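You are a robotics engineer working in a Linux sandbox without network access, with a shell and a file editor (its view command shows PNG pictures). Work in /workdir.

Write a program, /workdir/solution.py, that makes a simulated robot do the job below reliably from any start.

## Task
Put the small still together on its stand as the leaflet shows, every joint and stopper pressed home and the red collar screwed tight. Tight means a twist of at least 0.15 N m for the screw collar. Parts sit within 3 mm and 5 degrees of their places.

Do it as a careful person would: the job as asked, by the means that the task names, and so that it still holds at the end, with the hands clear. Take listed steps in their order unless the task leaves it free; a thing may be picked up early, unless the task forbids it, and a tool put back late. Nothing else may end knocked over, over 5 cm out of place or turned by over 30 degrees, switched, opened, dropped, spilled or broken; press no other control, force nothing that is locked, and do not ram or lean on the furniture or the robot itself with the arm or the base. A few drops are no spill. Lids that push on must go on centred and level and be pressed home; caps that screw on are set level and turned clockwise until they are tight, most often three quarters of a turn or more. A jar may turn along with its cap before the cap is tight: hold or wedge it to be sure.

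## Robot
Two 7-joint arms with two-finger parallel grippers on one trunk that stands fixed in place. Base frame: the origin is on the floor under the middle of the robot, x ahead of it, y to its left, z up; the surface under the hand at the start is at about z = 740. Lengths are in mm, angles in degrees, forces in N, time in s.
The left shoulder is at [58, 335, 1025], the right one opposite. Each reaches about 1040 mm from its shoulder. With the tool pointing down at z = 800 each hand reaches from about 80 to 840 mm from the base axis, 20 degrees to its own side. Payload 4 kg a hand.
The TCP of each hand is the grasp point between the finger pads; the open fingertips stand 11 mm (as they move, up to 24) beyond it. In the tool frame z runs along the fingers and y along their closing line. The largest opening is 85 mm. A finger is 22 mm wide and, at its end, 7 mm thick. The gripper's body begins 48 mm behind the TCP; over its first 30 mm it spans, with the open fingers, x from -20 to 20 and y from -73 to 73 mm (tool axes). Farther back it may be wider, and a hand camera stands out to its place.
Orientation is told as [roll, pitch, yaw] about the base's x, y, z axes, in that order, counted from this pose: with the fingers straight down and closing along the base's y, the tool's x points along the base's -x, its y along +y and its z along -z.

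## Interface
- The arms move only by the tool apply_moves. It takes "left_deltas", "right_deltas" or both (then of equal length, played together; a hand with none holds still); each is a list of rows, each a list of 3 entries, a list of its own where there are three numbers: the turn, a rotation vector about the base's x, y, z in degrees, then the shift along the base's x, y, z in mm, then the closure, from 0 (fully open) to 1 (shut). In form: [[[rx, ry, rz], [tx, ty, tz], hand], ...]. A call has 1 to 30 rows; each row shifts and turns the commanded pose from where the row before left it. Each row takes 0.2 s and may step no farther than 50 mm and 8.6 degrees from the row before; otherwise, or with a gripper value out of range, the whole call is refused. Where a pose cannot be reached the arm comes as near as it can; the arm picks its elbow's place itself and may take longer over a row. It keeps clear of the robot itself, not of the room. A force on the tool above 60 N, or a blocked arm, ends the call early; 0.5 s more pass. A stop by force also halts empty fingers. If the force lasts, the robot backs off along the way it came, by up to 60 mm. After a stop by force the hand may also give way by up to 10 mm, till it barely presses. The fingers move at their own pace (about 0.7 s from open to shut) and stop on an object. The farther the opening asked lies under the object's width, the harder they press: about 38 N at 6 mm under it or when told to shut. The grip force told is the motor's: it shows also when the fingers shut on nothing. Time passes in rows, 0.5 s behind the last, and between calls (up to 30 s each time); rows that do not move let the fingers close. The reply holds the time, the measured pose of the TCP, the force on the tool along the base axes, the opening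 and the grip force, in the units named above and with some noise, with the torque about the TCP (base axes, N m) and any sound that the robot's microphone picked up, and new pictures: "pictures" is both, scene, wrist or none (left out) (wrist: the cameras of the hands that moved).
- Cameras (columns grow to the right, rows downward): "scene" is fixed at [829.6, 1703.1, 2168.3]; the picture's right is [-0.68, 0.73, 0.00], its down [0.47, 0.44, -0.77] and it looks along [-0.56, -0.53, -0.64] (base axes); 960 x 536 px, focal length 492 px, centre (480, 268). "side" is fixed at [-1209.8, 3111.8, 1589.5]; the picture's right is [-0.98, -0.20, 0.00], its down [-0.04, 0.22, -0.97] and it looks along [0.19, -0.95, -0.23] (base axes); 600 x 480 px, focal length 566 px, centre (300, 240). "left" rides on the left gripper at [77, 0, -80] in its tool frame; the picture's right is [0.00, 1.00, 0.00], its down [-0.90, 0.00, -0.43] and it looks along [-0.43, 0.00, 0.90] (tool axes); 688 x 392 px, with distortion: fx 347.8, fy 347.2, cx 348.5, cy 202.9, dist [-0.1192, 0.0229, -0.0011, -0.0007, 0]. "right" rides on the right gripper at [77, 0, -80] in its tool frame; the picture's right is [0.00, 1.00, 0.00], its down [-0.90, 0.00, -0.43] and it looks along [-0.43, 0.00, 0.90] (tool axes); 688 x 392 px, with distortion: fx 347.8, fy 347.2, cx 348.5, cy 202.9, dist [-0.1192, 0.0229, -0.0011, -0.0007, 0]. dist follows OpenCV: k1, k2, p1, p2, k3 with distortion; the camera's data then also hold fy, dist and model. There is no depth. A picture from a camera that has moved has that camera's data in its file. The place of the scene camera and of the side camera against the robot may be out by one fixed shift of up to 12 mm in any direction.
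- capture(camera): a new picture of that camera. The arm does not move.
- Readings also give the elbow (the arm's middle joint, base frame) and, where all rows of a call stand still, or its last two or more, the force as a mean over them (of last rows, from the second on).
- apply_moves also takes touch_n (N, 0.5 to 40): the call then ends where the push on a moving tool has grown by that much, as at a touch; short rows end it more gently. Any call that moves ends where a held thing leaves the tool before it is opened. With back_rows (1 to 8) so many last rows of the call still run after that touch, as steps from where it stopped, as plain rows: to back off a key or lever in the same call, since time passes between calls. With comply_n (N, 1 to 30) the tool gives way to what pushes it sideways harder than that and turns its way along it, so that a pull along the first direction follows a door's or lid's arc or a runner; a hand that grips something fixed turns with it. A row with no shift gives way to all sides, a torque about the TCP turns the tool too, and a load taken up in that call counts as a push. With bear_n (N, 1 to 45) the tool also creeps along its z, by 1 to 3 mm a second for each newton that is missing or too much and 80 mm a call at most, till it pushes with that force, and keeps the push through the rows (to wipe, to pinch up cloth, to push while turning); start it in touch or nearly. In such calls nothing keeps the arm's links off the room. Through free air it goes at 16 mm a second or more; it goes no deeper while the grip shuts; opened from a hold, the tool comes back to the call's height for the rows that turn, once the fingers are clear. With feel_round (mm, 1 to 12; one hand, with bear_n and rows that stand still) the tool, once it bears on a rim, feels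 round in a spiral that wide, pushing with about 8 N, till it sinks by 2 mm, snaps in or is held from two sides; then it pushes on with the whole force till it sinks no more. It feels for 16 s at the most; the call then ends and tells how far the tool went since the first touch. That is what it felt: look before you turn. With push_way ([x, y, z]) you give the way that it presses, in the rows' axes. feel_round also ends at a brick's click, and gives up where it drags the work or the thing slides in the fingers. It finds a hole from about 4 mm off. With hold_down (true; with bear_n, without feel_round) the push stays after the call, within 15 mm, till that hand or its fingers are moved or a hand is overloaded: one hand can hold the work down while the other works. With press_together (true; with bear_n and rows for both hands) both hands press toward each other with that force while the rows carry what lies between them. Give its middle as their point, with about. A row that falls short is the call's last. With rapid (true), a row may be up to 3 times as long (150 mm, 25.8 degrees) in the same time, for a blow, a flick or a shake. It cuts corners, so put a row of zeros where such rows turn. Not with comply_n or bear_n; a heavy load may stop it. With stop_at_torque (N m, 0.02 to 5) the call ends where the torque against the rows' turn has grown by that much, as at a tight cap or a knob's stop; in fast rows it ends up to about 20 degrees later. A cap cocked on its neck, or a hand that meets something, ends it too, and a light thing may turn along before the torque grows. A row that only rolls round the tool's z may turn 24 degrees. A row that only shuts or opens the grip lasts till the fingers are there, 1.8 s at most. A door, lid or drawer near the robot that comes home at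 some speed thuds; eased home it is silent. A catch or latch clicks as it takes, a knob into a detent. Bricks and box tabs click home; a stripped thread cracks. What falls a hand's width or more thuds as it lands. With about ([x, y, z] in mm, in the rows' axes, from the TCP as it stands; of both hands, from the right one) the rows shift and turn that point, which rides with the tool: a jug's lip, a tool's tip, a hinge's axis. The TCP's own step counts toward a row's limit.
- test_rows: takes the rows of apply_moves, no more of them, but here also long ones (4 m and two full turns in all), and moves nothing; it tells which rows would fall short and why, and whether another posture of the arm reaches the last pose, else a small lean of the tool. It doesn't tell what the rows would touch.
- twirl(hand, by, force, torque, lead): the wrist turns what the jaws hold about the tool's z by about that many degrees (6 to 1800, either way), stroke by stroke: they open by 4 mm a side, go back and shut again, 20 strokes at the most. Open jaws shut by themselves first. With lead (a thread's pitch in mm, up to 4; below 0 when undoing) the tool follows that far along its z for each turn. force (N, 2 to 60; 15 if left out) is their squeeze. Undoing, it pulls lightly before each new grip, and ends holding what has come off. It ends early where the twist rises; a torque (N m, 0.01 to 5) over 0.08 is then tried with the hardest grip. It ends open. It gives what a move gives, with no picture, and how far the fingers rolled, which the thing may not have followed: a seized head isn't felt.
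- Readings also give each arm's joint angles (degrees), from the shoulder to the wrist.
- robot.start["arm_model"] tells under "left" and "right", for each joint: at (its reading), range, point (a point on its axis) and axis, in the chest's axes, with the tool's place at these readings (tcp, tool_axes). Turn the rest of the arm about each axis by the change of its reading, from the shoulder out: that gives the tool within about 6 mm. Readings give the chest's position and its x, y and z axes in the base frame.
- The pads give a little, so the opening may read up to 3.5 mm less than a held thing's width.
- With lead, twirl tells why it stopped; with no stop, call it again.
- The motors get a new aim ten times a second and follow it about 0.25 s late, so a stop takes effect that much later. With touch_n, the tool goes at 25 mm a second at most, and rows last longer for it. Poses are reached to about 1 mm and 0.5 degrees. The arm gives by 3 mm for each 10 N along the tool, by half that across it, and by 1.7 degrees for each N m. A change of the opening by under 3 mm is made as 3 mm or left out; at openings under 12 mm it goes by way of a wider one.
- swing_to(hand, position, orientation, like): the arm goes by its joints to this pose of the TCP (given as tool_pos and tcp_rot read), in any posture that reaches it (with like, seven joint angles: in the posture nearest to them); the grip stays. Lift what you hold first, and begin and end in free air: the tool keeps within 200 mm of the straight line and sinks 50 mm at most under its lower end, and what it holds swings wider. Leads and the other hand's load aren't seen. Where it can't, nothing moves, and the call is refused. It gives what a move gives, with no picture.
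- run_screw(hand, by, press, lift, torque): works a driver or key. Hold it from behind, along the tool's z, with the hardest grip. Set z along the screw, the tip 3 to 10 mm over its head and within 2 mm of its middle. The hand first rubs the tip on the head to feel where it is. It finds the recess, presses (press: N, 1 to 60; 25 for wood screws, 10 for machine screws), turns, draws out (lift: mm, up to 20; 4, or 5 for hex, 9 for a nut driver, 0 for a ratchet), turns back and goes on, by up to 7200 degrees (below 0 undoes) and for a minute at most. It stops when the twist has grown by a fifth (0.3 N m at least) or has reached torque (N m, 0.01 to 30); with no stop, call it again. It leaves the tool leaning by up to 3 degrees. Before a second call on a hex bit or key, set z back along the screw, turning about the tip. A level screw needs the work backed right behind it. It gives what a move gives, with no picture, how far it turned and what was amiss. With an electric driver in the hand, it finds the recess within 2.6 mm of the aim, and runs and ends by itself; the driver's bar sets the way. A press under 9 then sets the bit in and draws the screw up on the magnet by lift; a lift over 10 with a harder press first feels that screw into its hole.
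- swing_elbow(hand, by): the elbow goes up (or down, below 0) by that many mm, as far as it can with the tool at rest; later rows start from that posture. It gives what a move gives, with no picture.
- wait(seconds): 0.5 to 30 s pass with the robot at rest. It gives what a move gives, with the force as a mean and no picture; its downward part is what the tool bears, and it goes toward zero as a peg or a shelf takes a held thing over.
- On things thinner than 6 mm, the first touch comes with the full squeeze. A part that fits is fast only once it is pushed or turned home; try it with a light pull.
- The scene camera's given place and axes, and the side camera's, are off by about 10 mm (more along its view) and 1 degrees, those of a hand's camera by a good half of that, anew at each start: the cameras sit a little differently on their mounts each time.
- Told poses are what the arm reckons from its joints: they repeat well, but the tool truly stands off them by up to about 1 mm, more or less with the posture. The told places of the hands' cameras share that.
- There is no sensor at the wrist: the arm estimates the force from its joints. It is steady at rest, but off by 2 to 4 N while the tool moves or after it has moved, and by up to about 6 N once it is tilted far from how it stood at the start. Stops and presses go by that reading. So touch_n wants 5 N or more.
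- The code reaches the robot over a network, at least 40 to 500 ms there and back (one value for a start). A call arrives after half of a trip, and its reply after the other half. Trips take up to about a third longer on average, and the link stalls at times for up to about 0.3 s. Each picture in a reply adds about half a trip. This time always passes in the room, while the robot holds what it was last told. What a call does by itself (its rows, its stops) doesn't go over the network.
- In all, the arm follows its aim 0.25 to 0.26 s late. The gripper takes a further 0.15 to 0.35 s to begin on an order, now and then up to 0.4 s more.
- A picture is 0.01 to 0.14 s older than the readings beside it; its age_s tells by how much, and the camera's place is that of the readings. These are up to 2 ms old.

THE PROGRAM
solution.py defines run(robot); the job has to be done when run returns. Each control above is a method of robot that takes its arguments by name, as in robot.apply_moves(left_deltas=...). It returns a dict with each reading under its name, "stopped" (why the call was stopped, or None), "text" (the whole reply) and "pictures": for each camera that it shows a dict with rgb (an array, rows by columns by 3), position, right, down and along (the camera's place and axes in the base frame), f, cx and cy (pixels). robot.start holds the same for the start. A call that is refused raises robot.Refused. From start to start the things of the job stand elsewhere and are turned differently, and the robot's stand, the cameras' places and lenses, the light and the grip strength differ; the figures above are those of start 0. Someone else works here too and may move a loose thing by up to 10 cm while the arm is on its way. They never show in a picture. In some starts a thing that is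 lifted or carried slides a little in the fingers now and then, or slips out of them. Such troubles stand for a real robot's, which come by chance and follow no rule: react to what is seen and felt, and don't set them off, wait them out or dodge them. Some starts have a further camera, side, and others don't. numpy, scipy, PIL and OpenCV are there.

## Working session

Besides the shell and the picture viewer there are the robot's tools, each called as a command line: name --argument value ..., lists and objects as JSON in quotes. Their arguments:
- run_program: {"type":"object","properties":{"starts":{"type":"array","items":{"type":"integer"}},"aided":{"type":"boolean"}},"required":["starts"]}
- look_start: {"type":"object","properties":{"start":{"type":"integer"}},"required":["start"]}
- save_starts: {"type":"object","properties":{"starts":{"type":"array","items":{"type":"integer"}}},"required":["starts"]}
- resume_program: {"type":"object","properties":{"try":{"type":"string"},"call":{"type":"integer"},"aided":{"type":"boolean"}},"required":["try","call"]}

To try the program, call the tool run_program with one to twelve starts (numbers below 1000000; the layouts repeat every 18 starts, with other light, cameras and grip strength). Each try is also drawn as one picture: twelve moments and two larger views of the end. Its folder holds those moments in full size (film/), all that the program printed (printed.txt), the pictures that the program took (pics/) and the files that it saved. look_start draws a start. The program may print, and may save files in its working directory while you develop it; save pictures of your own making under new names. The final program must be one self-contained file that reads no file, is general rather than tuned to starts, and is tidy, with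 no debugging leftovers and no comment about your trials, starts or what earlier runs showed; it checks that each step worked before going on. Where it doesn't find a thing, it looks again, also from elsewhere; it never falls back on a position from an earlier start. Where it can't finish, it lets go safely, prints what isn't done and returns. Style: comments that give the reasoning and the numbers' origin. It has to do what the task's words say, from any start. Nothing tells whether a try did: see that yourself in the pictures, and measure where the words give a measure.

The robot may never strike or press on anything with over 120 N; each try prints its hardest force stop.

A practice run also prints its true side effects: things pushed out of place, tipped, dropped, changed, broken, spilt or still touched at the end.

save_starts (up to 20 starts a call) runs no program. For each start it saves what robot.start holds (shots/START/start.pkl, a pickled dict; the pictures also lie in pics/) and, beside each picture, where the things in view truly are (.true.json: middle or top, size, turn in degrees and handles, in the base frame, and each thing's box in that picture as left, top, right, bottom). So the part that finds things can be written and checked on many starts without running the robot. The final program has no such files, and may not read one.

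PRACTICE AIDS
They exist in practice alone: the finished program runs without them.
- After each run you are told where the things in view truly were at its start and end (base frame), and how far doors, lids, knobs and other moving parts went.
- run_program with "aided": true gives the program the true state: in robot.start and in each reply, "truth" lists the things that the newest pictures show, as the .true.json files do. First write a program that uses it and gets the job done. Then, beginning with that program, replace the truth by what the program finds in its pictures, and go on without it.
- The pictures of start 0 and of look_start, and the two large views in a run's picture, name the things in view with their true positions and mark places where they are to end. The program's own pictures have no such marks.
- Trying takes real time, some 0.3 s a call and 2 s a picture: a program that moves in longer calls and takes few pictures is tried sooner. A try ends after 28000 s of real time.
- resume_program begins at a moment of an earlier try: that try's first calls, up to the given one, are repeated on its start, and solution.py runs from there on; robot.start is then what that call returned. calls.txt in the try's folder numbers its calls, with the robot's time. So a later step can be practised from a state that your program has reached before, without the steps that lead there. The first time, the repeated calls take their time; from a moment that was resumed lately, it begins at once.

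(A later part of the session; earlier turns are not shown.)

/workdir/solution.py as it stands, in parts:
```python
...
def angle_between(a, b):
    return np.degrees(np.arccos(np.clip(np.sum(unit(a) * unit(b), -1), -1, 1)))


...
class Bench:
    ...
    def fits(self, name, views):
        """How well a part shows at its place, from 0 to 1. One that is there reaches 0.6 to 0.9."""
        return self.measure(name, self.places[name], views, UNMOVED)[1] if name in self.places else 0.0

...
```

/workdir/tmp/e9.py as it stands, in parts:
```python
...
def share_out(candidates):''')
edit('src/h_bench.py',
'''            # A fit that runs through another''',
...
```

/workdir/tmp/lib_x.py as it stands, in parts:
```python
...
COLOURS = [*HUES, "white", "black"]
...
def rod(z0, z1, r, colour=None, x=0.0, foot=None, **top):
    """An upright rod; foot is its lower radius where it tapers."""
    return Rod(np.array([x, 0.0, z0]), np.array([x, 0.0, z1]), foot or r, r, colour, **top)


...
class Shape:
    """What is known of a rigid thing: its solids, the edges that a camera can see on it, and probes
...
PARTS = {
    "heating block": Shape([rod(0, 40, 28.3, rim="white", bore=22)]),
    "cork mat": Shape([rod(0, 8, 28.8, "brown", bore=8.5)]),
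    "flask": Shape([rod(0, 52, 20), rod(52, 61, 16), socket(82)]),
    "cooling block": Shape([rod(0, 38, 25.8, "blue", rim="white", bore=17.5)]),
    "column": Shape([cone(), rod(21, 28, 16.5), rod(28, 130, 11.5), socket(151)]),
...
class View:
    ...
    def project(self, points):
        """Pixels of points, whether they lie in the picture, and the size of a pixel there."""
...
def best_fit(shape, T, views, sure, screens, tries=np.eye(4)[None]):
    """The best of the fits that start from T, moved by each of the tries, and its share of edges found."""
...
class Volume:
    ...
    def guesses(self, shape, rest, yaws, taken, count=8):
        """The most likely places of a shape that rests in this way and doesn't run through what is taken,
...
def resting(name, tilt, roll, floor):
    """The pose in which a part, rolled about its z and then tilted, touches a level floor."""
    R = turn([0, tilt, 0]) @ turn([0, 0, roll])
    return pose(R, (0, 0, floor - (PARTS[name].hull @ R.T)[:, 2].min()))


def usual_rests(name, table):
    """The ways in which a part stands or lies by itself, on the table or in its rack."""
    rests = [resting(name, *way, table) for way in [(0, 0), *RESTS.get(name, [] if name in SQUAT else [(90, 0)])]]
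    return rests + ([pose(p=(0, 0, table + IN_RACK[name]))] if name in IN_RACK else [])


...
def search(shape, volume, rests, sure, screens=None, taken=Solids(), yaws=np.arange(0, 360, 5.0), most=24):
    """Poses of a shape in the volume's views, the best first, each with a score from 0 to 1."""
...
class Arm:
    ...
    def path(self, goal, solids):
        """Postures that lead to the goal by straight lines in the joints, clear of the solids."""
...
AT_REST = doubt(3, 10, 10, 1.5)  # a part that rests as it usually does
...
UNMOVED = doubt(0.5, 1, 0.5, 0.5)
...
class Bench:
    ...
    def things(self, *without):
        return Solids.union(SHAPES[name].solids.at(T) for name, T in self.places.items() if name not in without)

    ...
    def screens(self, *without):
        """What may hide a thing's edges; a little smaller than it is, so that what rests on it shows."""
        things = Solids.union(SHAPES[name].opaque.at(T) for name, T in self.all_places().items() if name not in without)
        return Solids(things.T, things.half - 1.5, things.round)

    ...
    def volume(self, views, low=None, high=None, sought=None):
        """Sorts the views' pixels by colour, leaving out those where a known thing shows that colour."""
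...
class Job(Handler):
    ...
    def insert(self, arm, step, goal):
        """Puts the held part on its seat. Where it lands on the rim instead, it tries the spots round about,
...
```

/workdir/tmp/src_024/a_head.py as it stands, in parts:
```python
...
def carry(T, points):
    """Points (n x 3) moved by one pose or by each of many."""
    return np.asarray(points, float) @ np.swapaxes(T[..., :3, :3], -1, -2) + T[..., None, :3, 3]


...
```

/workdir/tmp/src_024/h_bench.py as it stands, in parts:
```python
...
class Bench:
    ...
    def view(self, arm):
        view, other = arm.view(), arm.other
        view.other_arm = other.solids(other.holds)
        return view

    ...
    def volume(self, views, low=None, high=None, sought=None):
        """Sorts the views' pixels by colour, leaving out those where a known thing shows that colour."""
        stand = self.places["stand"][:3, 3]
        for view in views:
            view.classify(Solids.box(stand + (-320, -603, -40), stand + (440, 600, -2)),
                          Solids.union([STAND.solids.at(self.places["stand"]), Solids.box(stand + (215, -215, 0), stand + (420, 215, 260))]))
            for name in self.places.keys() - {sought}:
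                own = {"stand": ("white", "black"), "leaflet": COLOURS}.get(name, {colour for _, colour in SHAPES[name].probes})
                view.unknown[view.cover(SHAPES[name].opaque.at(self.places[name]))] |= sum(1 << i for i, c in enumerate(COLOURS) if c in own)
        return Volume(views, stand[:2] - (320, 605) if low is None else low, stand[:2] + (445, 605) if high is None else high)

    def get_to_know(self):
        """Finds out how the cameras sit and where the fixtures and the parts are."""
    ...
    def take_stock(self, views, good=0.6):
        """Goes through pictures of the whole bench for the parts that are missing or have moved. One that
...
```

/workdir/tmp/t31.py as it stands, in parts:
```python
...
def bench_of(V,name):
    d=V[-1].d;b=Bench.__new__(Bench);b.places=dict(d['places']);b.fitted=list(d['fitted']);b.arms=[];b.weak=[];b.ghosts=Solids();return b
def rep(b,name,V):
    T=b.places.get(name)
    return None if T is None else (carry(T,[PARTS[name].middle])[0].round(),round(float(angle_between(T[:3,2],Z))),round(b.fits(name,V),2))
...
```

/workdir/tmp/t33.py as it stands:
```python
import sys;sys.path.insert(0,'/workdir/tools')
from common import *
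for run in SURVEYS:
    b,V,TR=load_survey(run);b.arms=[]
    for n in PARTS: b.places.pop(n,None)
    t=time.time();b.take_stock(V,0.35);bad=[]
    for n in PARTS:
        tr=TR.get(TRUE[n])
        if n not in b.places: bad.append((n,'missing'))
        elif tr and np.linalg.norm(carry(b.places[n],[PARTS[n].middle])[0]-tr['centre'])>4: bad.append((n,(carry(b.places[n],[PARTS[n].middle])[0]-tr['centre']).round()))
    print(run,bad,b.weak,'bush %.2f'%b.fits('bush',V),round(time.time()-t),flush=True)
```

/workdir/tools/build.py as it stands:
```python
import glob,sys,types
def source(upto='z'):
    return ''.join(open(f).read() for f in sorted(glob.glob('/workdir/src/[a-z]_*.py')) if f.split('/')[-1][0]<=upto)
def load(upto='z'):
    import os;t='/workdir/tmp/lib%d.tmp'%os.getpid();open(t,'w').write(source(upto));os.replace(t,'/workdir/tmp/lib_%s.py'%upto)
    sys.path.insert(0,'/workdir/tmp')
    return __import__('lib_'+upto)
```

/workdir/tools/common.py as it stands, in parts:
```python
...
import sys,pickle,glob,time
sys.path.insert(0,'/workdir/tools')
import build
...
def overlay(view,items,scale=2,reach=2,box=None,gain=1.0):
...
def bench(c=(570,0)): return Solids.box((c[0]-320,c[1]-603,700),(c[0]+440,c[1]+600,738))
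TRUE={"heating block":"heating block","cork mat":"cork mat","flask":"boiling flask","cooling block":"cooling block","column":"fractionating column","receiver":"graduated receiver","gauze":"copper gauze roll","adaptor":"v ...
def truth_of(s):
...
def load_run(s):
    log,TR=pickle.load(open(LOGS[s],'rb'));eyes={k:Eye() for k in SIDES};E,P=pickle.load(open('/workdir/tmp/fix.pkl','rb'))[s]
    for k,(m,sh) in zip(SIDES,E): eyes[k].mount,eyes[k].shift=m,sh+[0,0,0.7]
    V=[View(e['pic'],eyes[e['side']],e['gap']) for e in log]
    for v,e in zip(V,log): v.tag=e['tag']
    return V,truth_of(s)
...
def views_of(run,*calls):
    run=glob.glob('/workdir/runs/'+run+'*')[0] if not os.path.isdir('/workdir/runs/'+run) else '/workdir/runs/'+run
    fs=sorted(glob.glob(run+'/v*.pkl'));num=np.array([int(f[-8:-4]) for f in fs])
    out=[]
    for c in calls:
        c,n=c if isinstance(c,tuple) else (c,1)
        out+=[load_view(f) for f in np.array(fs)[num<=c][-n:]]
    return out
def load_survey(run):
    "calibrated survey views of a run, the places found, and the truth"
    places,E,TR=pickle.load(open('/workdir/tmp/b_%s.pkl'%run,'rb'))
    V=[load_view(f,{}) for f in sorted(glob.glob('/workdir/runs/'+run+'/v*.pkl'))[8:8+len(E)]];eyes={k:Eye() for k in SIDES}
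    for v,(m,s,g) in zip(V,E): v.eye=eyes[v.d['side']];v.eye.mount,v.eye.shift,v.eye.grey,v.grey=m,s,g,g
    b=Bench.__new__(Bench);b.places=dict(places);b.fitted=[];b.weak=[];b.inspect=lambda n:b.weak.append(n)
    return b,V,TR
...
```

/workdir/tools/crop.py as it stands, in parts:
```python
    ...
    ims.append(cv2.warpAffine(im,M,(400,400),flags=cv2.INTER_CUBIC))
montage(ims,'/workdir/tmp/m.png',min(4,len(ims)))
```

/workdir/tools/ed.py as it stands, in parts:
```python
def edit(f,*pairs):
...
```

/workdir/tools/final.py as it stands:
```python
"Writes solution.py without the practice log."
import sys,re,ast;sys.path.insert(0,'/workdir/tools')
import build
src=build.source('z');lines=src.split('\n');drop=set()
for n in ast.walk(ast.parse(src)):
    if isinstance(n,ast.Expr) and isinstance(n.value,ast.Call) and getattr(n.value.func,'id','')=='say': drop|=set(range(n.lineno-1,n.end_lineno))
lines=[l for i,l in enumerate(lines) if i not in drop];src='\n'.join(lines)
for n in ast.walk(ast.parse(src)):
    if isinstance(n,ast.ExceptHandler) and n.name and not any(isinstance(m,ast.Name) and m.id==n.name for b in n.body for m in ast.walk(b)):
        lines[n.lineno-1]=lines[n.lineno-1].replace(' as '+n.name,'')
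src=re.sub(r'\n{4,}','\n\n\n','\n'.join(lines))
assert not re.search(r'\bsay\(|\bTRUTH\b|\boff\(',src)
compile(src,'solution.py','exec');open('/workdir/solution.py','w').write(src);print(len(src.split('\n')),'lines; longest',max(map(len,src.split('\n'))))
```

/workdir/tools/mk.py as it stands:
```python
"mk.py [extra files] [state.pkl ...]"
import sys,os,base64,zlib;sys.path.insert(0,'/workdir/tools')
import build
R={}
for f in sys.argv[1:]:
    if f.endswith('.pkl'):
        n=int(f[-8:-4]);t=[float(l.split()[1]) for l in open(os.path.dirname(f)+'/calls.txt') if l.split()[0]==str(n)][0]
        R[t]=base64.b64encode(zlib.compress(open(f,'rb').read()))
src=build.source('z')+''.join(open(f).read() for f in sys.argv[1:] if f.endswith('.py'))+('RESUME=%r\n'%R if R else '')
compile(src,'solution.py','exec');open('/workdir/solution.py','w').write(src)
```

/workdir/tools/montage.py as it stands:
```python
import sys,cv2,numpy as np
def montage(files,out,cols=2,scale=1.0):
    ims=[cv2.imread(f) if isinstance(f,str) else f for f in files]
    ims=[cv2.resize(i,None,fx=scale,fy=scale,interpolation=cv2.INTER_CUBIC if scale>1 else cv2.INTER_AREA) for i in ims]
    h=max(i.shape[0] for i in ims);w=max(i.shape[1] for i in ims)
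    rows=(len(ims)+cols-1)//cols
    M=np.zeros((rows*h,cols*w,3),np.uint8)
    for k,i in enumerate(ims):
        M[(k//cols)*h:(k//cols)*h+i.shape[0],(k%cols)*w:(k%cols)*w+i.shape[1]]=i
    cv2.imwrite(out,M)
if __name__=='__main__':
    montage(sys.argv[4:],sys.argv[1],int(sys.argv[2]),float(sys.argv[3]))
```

```bash
cd /workdir; cat tools/crop.py; cat > tmp/u1.py <<'E'
import sys;sys.path.insert(0,'/workdir/tools');sys.path.insert(0,'/workdir/tmp')
from common import *
cases=[(200,866,'heating block'),(204,273,'heating block'),(210,590,'heating block'),(201,743,'gauze'),(203,475,'gauze'),(212,648,'gauze'),(213,257,'gauze'),(201,603,'bridge'),(206,569,'bridge'),(204,348,'bridge'),(206,326,'receiver'),(207,341,'drying tube'),(213,621,'cork mat'),(202,632,'bush'),(205,746,'bush'),(202,508,'bush')]
ims=[]
for s,c,n in cases:
    A=views_of('024_start%d'%s,(c,16))
    t=A[-1].d['truth'][TRUE[n]];print(s,n,t['centre'],t.get('tilt'),t.get('yaw'),A[-1].d['places']['stand'][:3,3].round())
    p=np.array(t['centre'],float)
    sc=[np.linalg.norm(v.project(p)[0]-(348,180))+1e4*(not v.project(p)[1]) for v in A]
    v=A[int(np.argmin(sc))]
    im=overlay(v,[],2,box=(p,110,330));cv2.putText(im,'%d %s'%(s,n),(3,14),0,0.5,(0,255,255));ims.append(im)
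montage(ims,'tmp/m.png',4)
E
timeout 200 python tmp/u1.py
```

```text
"crop.py run x,y,z half call[:n] ... [-o]: enlarged crops round a point"
import sys;sys.path.insert(0,'/workdir/tools')
from common import *
p=np.array([[float(v) for v in sys.argv[2].split(',')]]);half=float(sys.argv[3])
a=[x for x in sys.argv[4:] if x[0]!='-'];V=views_of(sys.argv[1],*[tuple(map(int,x.split(':'))) if ':' in x else int(x) for x in a]);ims=[]
for v in V:
    it=[(PARTS[n],T) for n,T in v.d['places'].items() if n in PARTS]+[(PARTS[h],T@g) for T,q,gap,h,g in v.d['arms'] if h]
    k=4;im=overlay(v,it if '-o' in sys.argv else [],k)
    uv=v.project(np.concatenate([p,p+[0,0,10]]));uv=uv[0] if isinstance(uv,tuple) else uv
    d=np.linalg.norm(v.camera[:3,3]-p[0]);s=400/(2*half*347/d*k);u=(uv[0,:2]+0.5)*k-0.5;up=uv[1,:2]-uv[0,:2]
    M=cv2.getRotationMatrix2D((float(u[0]),float(u[1])),float(np.degrees(np.arctan2(up[0],-up[1]))),s);M[:,2]+=200-u
    ims.append(cv2.warpAffine(im,M,(400,400),flags=cv2.INTER_CUBIC))
montage(ims,'/workdir/tmp/m.png',min(4,len(ims)))
200 heating block [414.0, 445.0, 768.0] 90 -95.0 [545.  13. 740.]
204 heating block [481.0, 68.0, 769.0] 90 84.0 [595.  62. 740.]
210 heating block [554.0, 298.0, 769.0] 90 114.0 [595. -37. 740.]
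201 gauze [735.0, 44.0, 747.0] 90 -144.0 [545. -88. 740.]
203 gauze [636.0, 241.0, 747.0] 90 163.0 [596.  63. 740.]
212 gauze [483.0, 429.0, 747.0] 90 -43.0 [546. -88. 740.]
213 gauze [540.0, 173.0, 747.0] 90 -60.0 [595. -39. 740.]
201 bridge [498.0, -136.0, 771.0] 91 -169.0 [545. -88. 740.]
206 bridge [477.0, -56.0, 763.0] 90 -55.0 [546.  12. 740.]
204 bridge [514.0, 66.0, 762.0] 90 68.0 [595.  62. 740.]
206 receiver [486.0, -106.0, 814.0] 0 -122.0 [546.  12. 740.]
207 drying tube [699.0, -338.0, 777.0] 90 -148.0 [595. -38. 740.]
213 cork mat [721.0, -393.0, 770.0] 0 -167.0 [595. -39. 740.]
202 bush [564.0, 62.0, 768.0] 0 -153.0 [546.  62. 740.]
205 bush [681.0, -244.0, 773.0] 90 -73.0 [594.  63. 740.]
202 bush [623.0, -210.0, 773.0] 0 -92.0 [546.  62. 740.]
```

View /workdir/tmp/m.png

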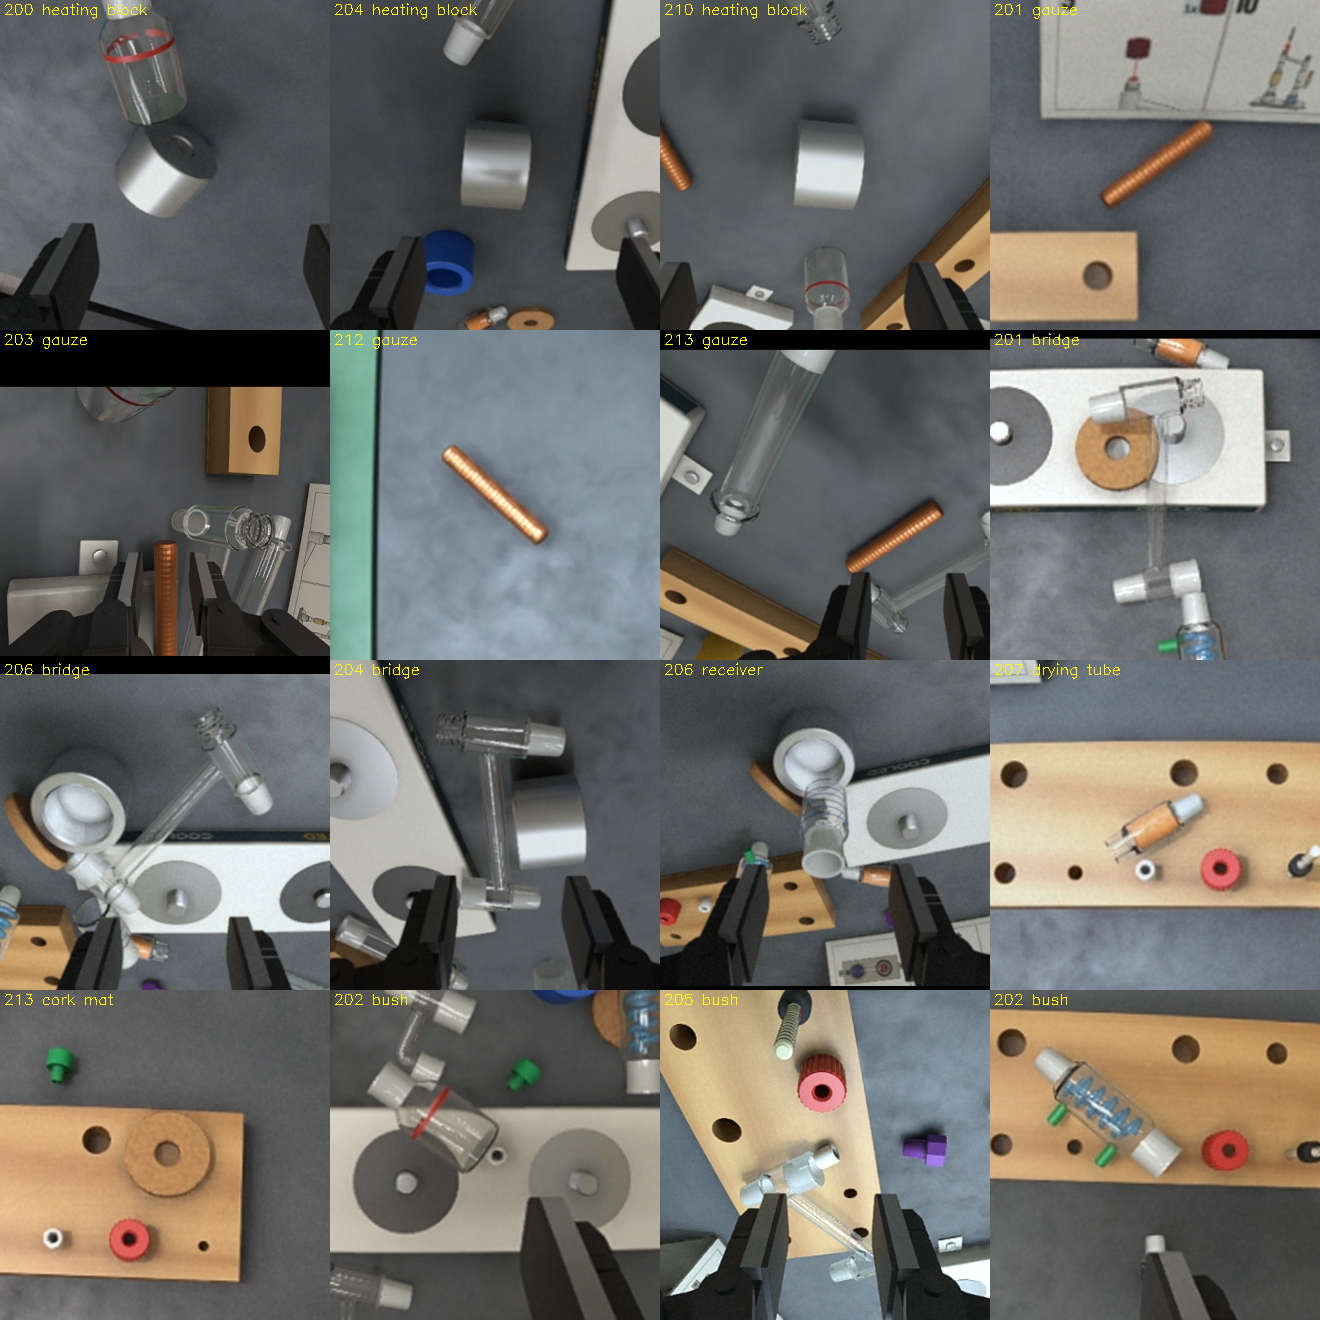

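```bash
cd /workdir; sed -n 1,86p src/a_head.py | grep -n -i -A8 'HUES\|MIXES' | head -30; grep -n 'HUES\|MIXES' src/*.py | head; cat > tmp/u2.py <<'E'
import sys;sys.path.insert(0,'/workdir/tools');sys.path.insert(0,'/workdir/tmp')
from common import *
from t31 import bench_of,rep
cases=[(201,743,'gauze'),(203,475,'gauze'),(212,648,'gauze'),(212,729,'gauze'),(213,257,'gauze'),(213,304,'gauze')]
ims=[]
for s,c,n in cases:
    V=views_of('024_start%d'%s,(c,12));b=bench_of(V,n);b.places.pop(n,None)
    t=V[-1].d['truth'][TRUE[n]];p=np.array(t['centre'],float)
    vol=b.volume(V)
    for v in V:
        uv,ins,_=v.project(p)
        if ins and not v.blind[int(uv[1]),int(uv[0])] and len(ims)<32:
            u,w=uv.astype(int);rgb=v.rgb.copy()
            cl=np.dstack([(v.classes>>COLOURS.index(k)&1)*255 for k in ('copper','brown','red')]).astype(np.uint8)
            cut=lambda a:cv2.resize(cv2.getRectSubPix(a,(100,100),(float(u),float(w))),(165,165),interpolation=cv2.INTER_NEAREST)[...,::-1]
            ims.append(np.hstack([cut(rgb),cut(cl)]))
    g=vol.guesses(PARTS[n],usual_rests(n,b.table)[1],np.arange(0,360,5.),b.things())
    print(s,c,p,[(round(float(x),2),carry(T,[PARTS[n].middle])[0].round()) for x,T in g[:4]])
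montage(ims,'tmp/m.png',4)
E
timeout 200 python tmp/u2.py
```

```text
src/c_shapes.py:65:HUES = {"blue": (-0.68, -0.06, 0.73), "yellow": (0.52, 0.28, -0.81), "brown": (0.67, 0.06, -0.73),
src/c_shapes.py:68:COLOURS = [*HUES, "white", "black"]
src/c_shapes.py:70:MIXES = {**HUES, "copper": (0.3, -0.2, -0.9), "brown": (1.3, 0.1, -1.4), "white": (0.58,) * 3, "black": (-0.58,) * 3}
src/e_vision.py:76:        tests = [hue @ unit(v).astype(np.float32) > np.maximum(least, 0.65 * (name == "copper")) for name, v in HUES.items()]
src/e_vision.py:89:MIX = np.array(list(MIXES.values()), np.float32)
201 743 [735.  44. 747.] [(0.42, array([770.,  36., 747.])), (0.42, array([775.,  30., 747.])), (0.42, array([772.,  33., 747.])), (0.42, array([778.,  26., 747.]))]
203 475 [636. 241. 747.] [(0.22, array([639., 230., 747.])), (0.22, array([631., 232., 747.])), (0.21, array([654., 197., 747.])), (0.21, array([646., 191., 747.]))]
212 648 [483. 429. 747.] [(0.34, array([ 310., -221.,  747.])), (0.34, array([ 306., -215.,  747.])), (0.34, array([ 301., -211.,  747.])), (0.34, array([ 312., -237.,  747.]))]
212 729 [483. 429. 747.] [(0.33, array([ 294., -250.,  747.])), (0.32, array([ 297., -247.,  747.])), (0.32, array([ 300., -244.,  747.])), (0.32, array([ 302., -240.,  747.]))]
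213 257 [540. 173. 747.] []
213 304 [540. 173. 747.] []
```

View /workdir/tmp/m.png

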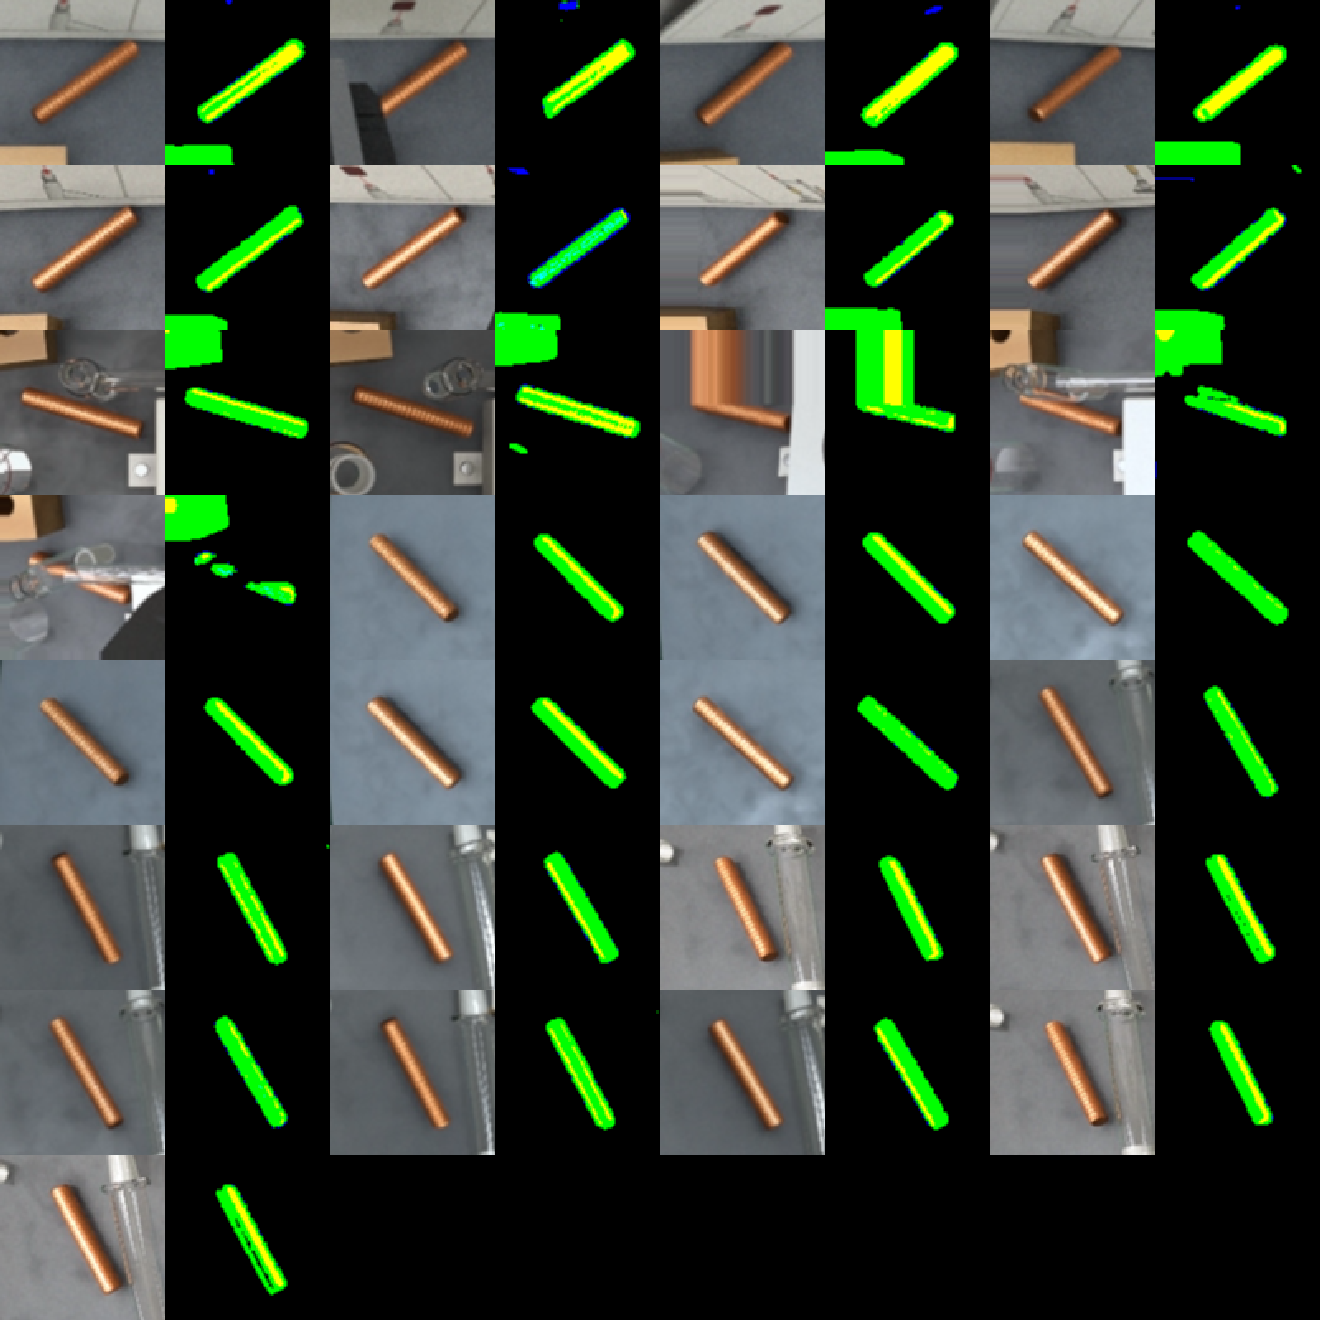

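```bash
cd /workdir; PYTHONPATH=tools python - <<'E'
from ed import edit
edit('src/h_bench.py','''if c in own)
''','''if c in own)
            # A highlight makes copper as pale as wood, so brown counts for it where no brown thing is known.
            view.classes |= ((view.classes & ~view.unknown) >> COLOURS.index("brown") & 1) << COLOURS.index("copper")
''')
E
cat > tmp/u3.py <<'E'
import sys;sys.path.insert(0,'/workdir/tools');sys.path.insert(0,'/workdir/tmp')
from common import *
from t31 import bench_of,rep
cases=[(201,743,'gauze'),(203,475,'gauze'),(212,648,'gauze'),(212,729,'gauze'),(213,257,'gauze'),(213,304,'gauze'),(203,421,'gauze'),(201,661,'gauze')]
for s,c,n in cases:
    V=views_of('024_start%d'%s,(c,12));b=bench_of(V,n);b.places.pop(n,None);b.inspect=lambda n:b.weak.append(n)
    t=V[-1].d['truth'][TRUE[n]];b.take_stock(V);print(s,c,t['centre'],rep(b,n,V),b.weak)
E
timeout 400 python tmp/u3.py & timeout 500 python tmp/t33.py | tail -30; wait
```

```text
201 743 [735.0, 44.0, 747.0] (array([736.,  43., 747.]), 90, np.float64(0.72)) []
203 475 [636.0, 241.0, 747.0] (array([637., 241., 747.]), 90, np.float64(0.69)) []
212 648 [483.0, 429.0, 747.0] (array([484., 429., 747.]), 90, np.float64(0.67)) []
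212 729 [483.0, 429.0, 747.0] (array([484., 429., 747.]), 90, np.float64(0.72)) []
213 257 [540.0, 173.0, 747.0] (array([540., 171., 747.]), 90, np.float64(0.73)) []
213 304 [540.0, 173.0, 747.0] (array([540., 171., 747.]), 90, np.float64(0.75)) []
203 421 [632.0, 169.0, 768.0] (array([634., 170., 768.]), 90, np.float64(0.81)) []
201 661 [621.0, 98.0, 747.0] (array([621.,  97., 747.]), 90, np.float64(0.62)) []
010_start0 [('gauze', array([-1.,  1., -4.]))] ['condenser'] bush 0.70 17
010_start12 [] [] bush 0.75 15
010_start13 [('gauze', array([-1.,  1., -4.]))] ['condenser'] bush 0.74 18
010_start8 [('gauze', array([-2., -0., -4.]))] ['gauze'] bush 0.71 16
015_start19 [] [] bush 0.73 16
015_start20 [('gauze', array([ 2.,  0., -4.]))] [] bush 0.69 17
015_start21 [('gauze', array([ 1., -0., -4.]))] [] bush 0.77 16
015_start25 [('drying tube', array([-3., -0.,  3.]))] [] bush 0.65 16
015_start26 [] ['gauze'] bush 0.69 16
015_start27 [] [] bush 0.74 16
015_start28 [] [] bush 0.64 16
015_start31 [] [] bush 0.71 16
015_start32 [('gauze', array([-1., -0., -4.]))] [] bush 0.73 16
015_start33 [('gauze', array([ 2.,  0., -4.]))] [] bush 0.75 16
015_start34 [] ['drying tube'] bush 0.73 74
015_start35 [('gauze', array([ 1.,  1., -4.]))] [] bush 0.73 14
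```

```bash
cd /workdir; cat > tmp/u4.py <<'E'
import sys;sys.path.insert(0,'/workdir/tools');sys.path.insert(0,'/workdir/tmp')
from common import *
from t31 import bench_of,rep
n='heating block'
L=Shape([rod(0,40,28.3,'white',bore=22)])
ims=[]
for s,c in [(200,854),(204,262),(204,508),(210,579),(210,635),(210,757)]:
    V=views_of('024_start%d'%s,(c,12));b=bench_of(V,n);b.places.pop(n,None)
    t=V[-1].d['truth'][TRUE[n]];p=np.array(t['centre'],float);vol=b.volume(V)
    f=search(L,vol,[resting(n,90,0,b.table)],AT_REST,b.screens(),b.things())
    print(s,c,p,[(round(float(x),2),carry(T,[L.middle])[0].round(),round(float(best_fit(L,T,V,UNMOVED,b.screens())[1]),2)) for x,T in f[:3]])
    k=0
    for v in V:
        uv,ins,_=v.project(p)
        if ins and not v.blind[int(uv[1]),int(uv[0])] and k<4:
            u,w=uv.astype(int);k+=1
            cl=np.dstack([(v.classes>>COLOURS.index(k)&1)*255 for k in ('white','black','red')]).astype(np.uint8)
            cut=lambda a:cv2.resize(cv2.getRectSubPix(a,(100,100),(float(u),float(w))),(165,165),interpolation=cv2.INTER_NEAREST)[...,::-1]
            ims.append(np.hstack([cut(v.rgb),cut(cl)]))
montage(ims,'tmp/m.png',4)
E
timeout 400 python tmp/u4.py; cat tmp/t33.py
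```

```text
200 854 [414. 445. 768.] [(0.26, array([416., 468., 769.]), 0.35), (0.25, array([418., 468., 768.]), 0.33), (0.24, array([416., 468., 769.]), 0.35)]
204 262 [481.  68. 769.] [(0.12, array([478.,  66., 767.]), 0.17), (0.1, array([487.,  73., 767.]), 0.14), (0.1, array([484.,  79., 770.]), 0.15)]
204 508 [463.  74. 768.] [(0.27, array([464.,  74., 768.]), 0.42), (0.1, array([463.,  72., 770.]), 0.14), (0.09, array([452.,  73., 766.]), 0.15)]
210 579 [554. 298. 769.] [(0.3, array([554., 299., 768.]), 0.44), (0.12, array([554., 302., 767.]), 0.18), (0.1, array([556., 294., 768.]), 0.16)]
210 635 [554. 298. 769.] [(0.29, array([554., 299., 768.]), 0.42), (0.11, array([553., 302., 767.]), 0.16), (0.1, array([557., 295., 768.]), 0.26)]
210 757 [554. 298. 769.] [(0.3, array([554., 299., 768.]), 0.43), (0.12, array([557., 290., 772.]), 0.2), (0.12, array([553., 301., 767.]), 0.18)]
import sys;sys.path.insert(0,'/workdir/tools')
from common import *
for run in SURVEYS:
    b,V,TR=load_survey(run);b.arms=[]
    for n in PARTS: b.places.pop(n,None)
    t=time.time();b.take_stock(V,0.35);bad=[]
    for n in PARTS:
        tr=TR.get(TRUE[n])
        if n not in b.places: bad.append((n,'missing'))
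        elif tr and np.linalg.norm(carry(b.places[n],[PARTS[n].middle])[0]-tr['centre'])>4: bad.append((n,(carry(b.places[n],[PARTS[n].middle])[0]-tr['centre']).round()))
    print(run,bad,b.weak,'bush %.2f'%b.fits('bush',V),round(time.time()-t),flush=True)
```

View /workdir/tmp/m.png

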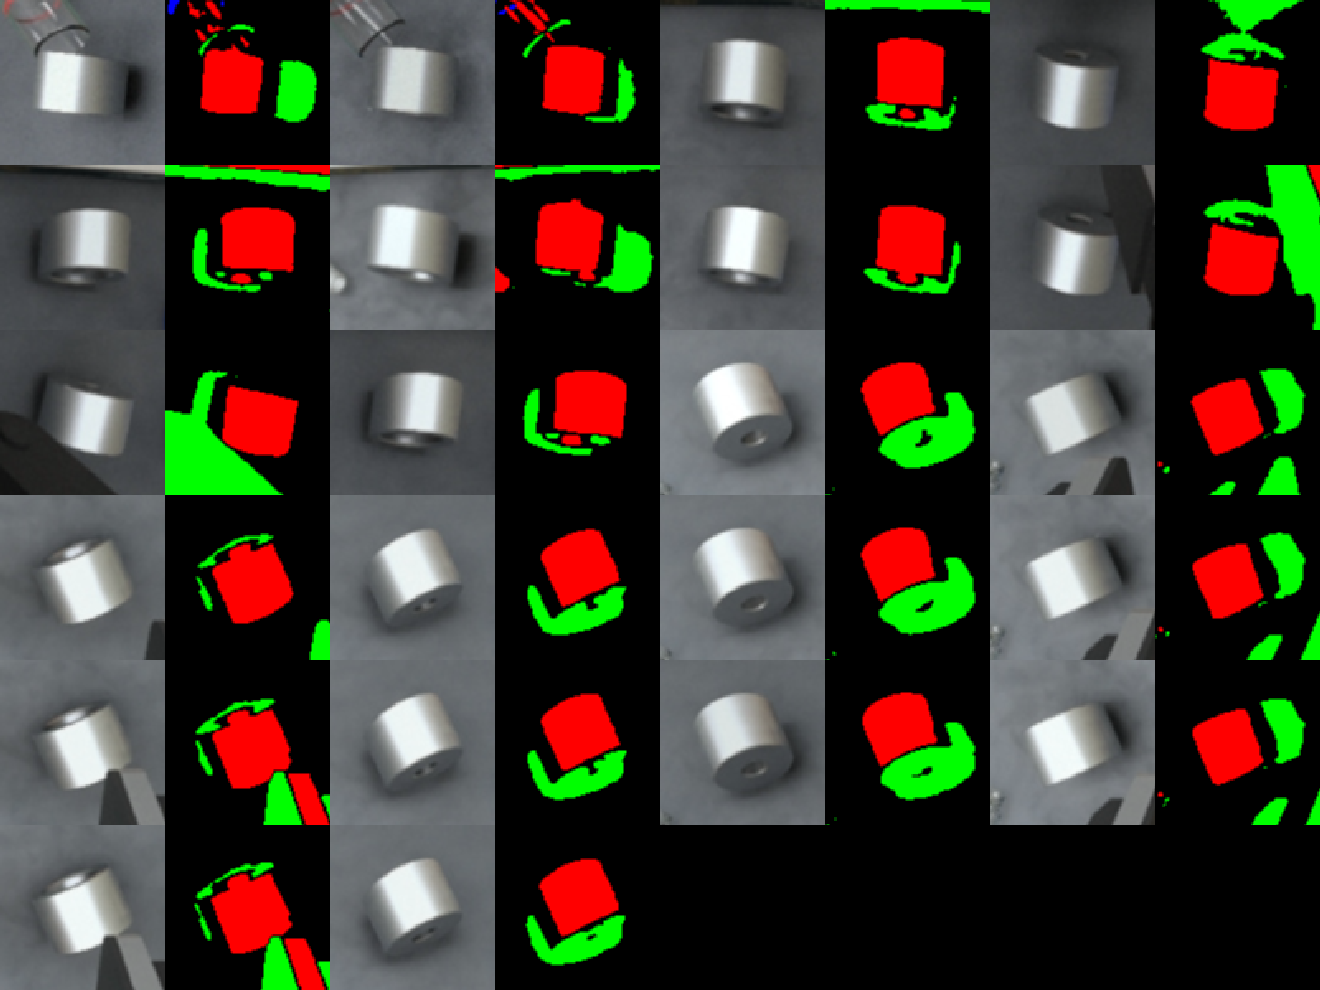

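```bash
cd /workdir; cat > tmp/u5.py <<'E'
import sys;sys.path.insert(0,'/workdir/tools')
from common import *
run='015_start25'
b,V,TR=load_survey(run);b.arms=[]
print(carry(b.places['drying tube'],[PARTS['drying tube'].middle]),angle_between(b.places['drying tube'][:3,2],Z),TR['drying tube'])
for n in PARTS: b.places.pop(n,None)
b.take_stock(V,0.35);print(carry(b.places['drying tube'],[PARTS['drying tube'].middle]),angle_between(b.places['drying tube'][:3,2],Z),b.fits('drying tube',V))
E
timeout 100 python tmp/u5.py & timeout 300 python tools/fake.py 5 | tail -4; wait; python tools/final.py; cp solution.py tmp/final_025.py; awk 'length>140{print FILENAME": "FNR": "length}' solution.py; sed -n 1,60p solution.py
```

```text
[[ 496.1  -349.44  753.46]] 88.39919590634959 {'name': 'drying tube', 'centre': [499.0, -349.0, 751.0], 'size': [22.0, 22.0, 69.0], 'yaw': 45.0, 'tilt': 90, 'foot_top_z': [740.0, 762.0]}
[[ 496.04 -349.33  753.86]] 87.69709568765576 0.7322732150796499
true_up False
true_up False
true_up True
robot 1382 s, 622 calls, 119 pics, cpu 101
2373 lines; longest 147
solution.py: 1265: 147
solution.py: 1524: 147
solution.py: 1562: 141
solution.py: 1565: 141
solution.py: 1584: 143
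solution.py: 1664: 144
solution.py: 1950: 141
solution.py: 1987: 147
solution.py: 2035: 145
solution.py: 2088: 145
solution.py: 2255: 142
"""Builds the small still of the leaflet on its stand.

Lengths are in mm, forces in N, angles in degrees. A pose is a 4 x 4 matrix in the base frame.
"""
import contextlib
import itertools
from dataclasses import dataclass, replace

import cv2
import numpy as np
from scipy.linalg import block_diag
from scipy.spatial.transform import Rotation

X, Y, Z = np.eye(3)
NONE = np.zeros(3)
SIDES = ("left", "right")


# ---------------------------------------------------------------- poses

def unit(v):
    v = np.asarray(v, float)
    return v / np.maximum(np.linalg.norm(v, axis=-1, keepdims=True), 1e-12)


def turn(rotvec):
    """Rotation matrices of rotation vectors."""
    v = np.asarray(rotvec, float)
    return Rotation.from_rotvec(v.reshape(-1, 3), degrees=True).as_matrix().reshape(v.shape + (3,))


def turn_of(R):
    """Rotation vectors of rotation matrices."""
    R = np.asarray(R, float)
    return Rotation.from_matrix(R.reshape(-1, 3, 3)).as_rotvec(degrees=True).reshape(R.shape[:-1])


def pose(R=np.eye(3), p=(0.0, 0.0, 0.0)):
    R, p = np.asarray(R, float), np.asarray(p, float)
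    T = np.zeros(np.broadcast_shapes(R.shape[:-2], p.shape[:-1]) + (4, 4))
    T[..., :3, :3], T[..., :3, 3], T[..., 3, 3] = R, p, 1.0
    return T


def spin(angle, axis=Z):
    return pose(turn(np.multiply.outer(angle, axis)))


def shifted(T, by):
    return pose(p=by) @ T


def inverse(T):
    R = np.swapaxes(T[..., :3, :3], -1, -2)
    return pose(R, -np.einsum("...ij,...j->...i", R, T[..., :3, 3]))


def carry(T, points):
    """Points (n x 3) moved by one pose or by each of many."""
    return np.asarray(points, float) @ np.swapaxes(T[..., :3, :3], -1, -2) + T[..., None, :3, 3]
```

```bash
cd /workdir; python tools/mk.py tmp/dbg.py; tail -3 solution.py | cut -c1-150; grep -c 'Dropped' solution.py; rm -rf tmp/src_025; cp -r src tmp/src_025; df -h /workdir | tail -1
```

```text
    try: _run(Spy(robot))
    except Exception: say(traceback.format_exc()[-700:]);print(traceback.format_exc()[-300:])
    print('cpu',round(time.process_time()),'calls',CALLS[0],'fitted',len(JOB[0].fitted))
0
/dev/vda        252G  9.2G   73G  12% /
```

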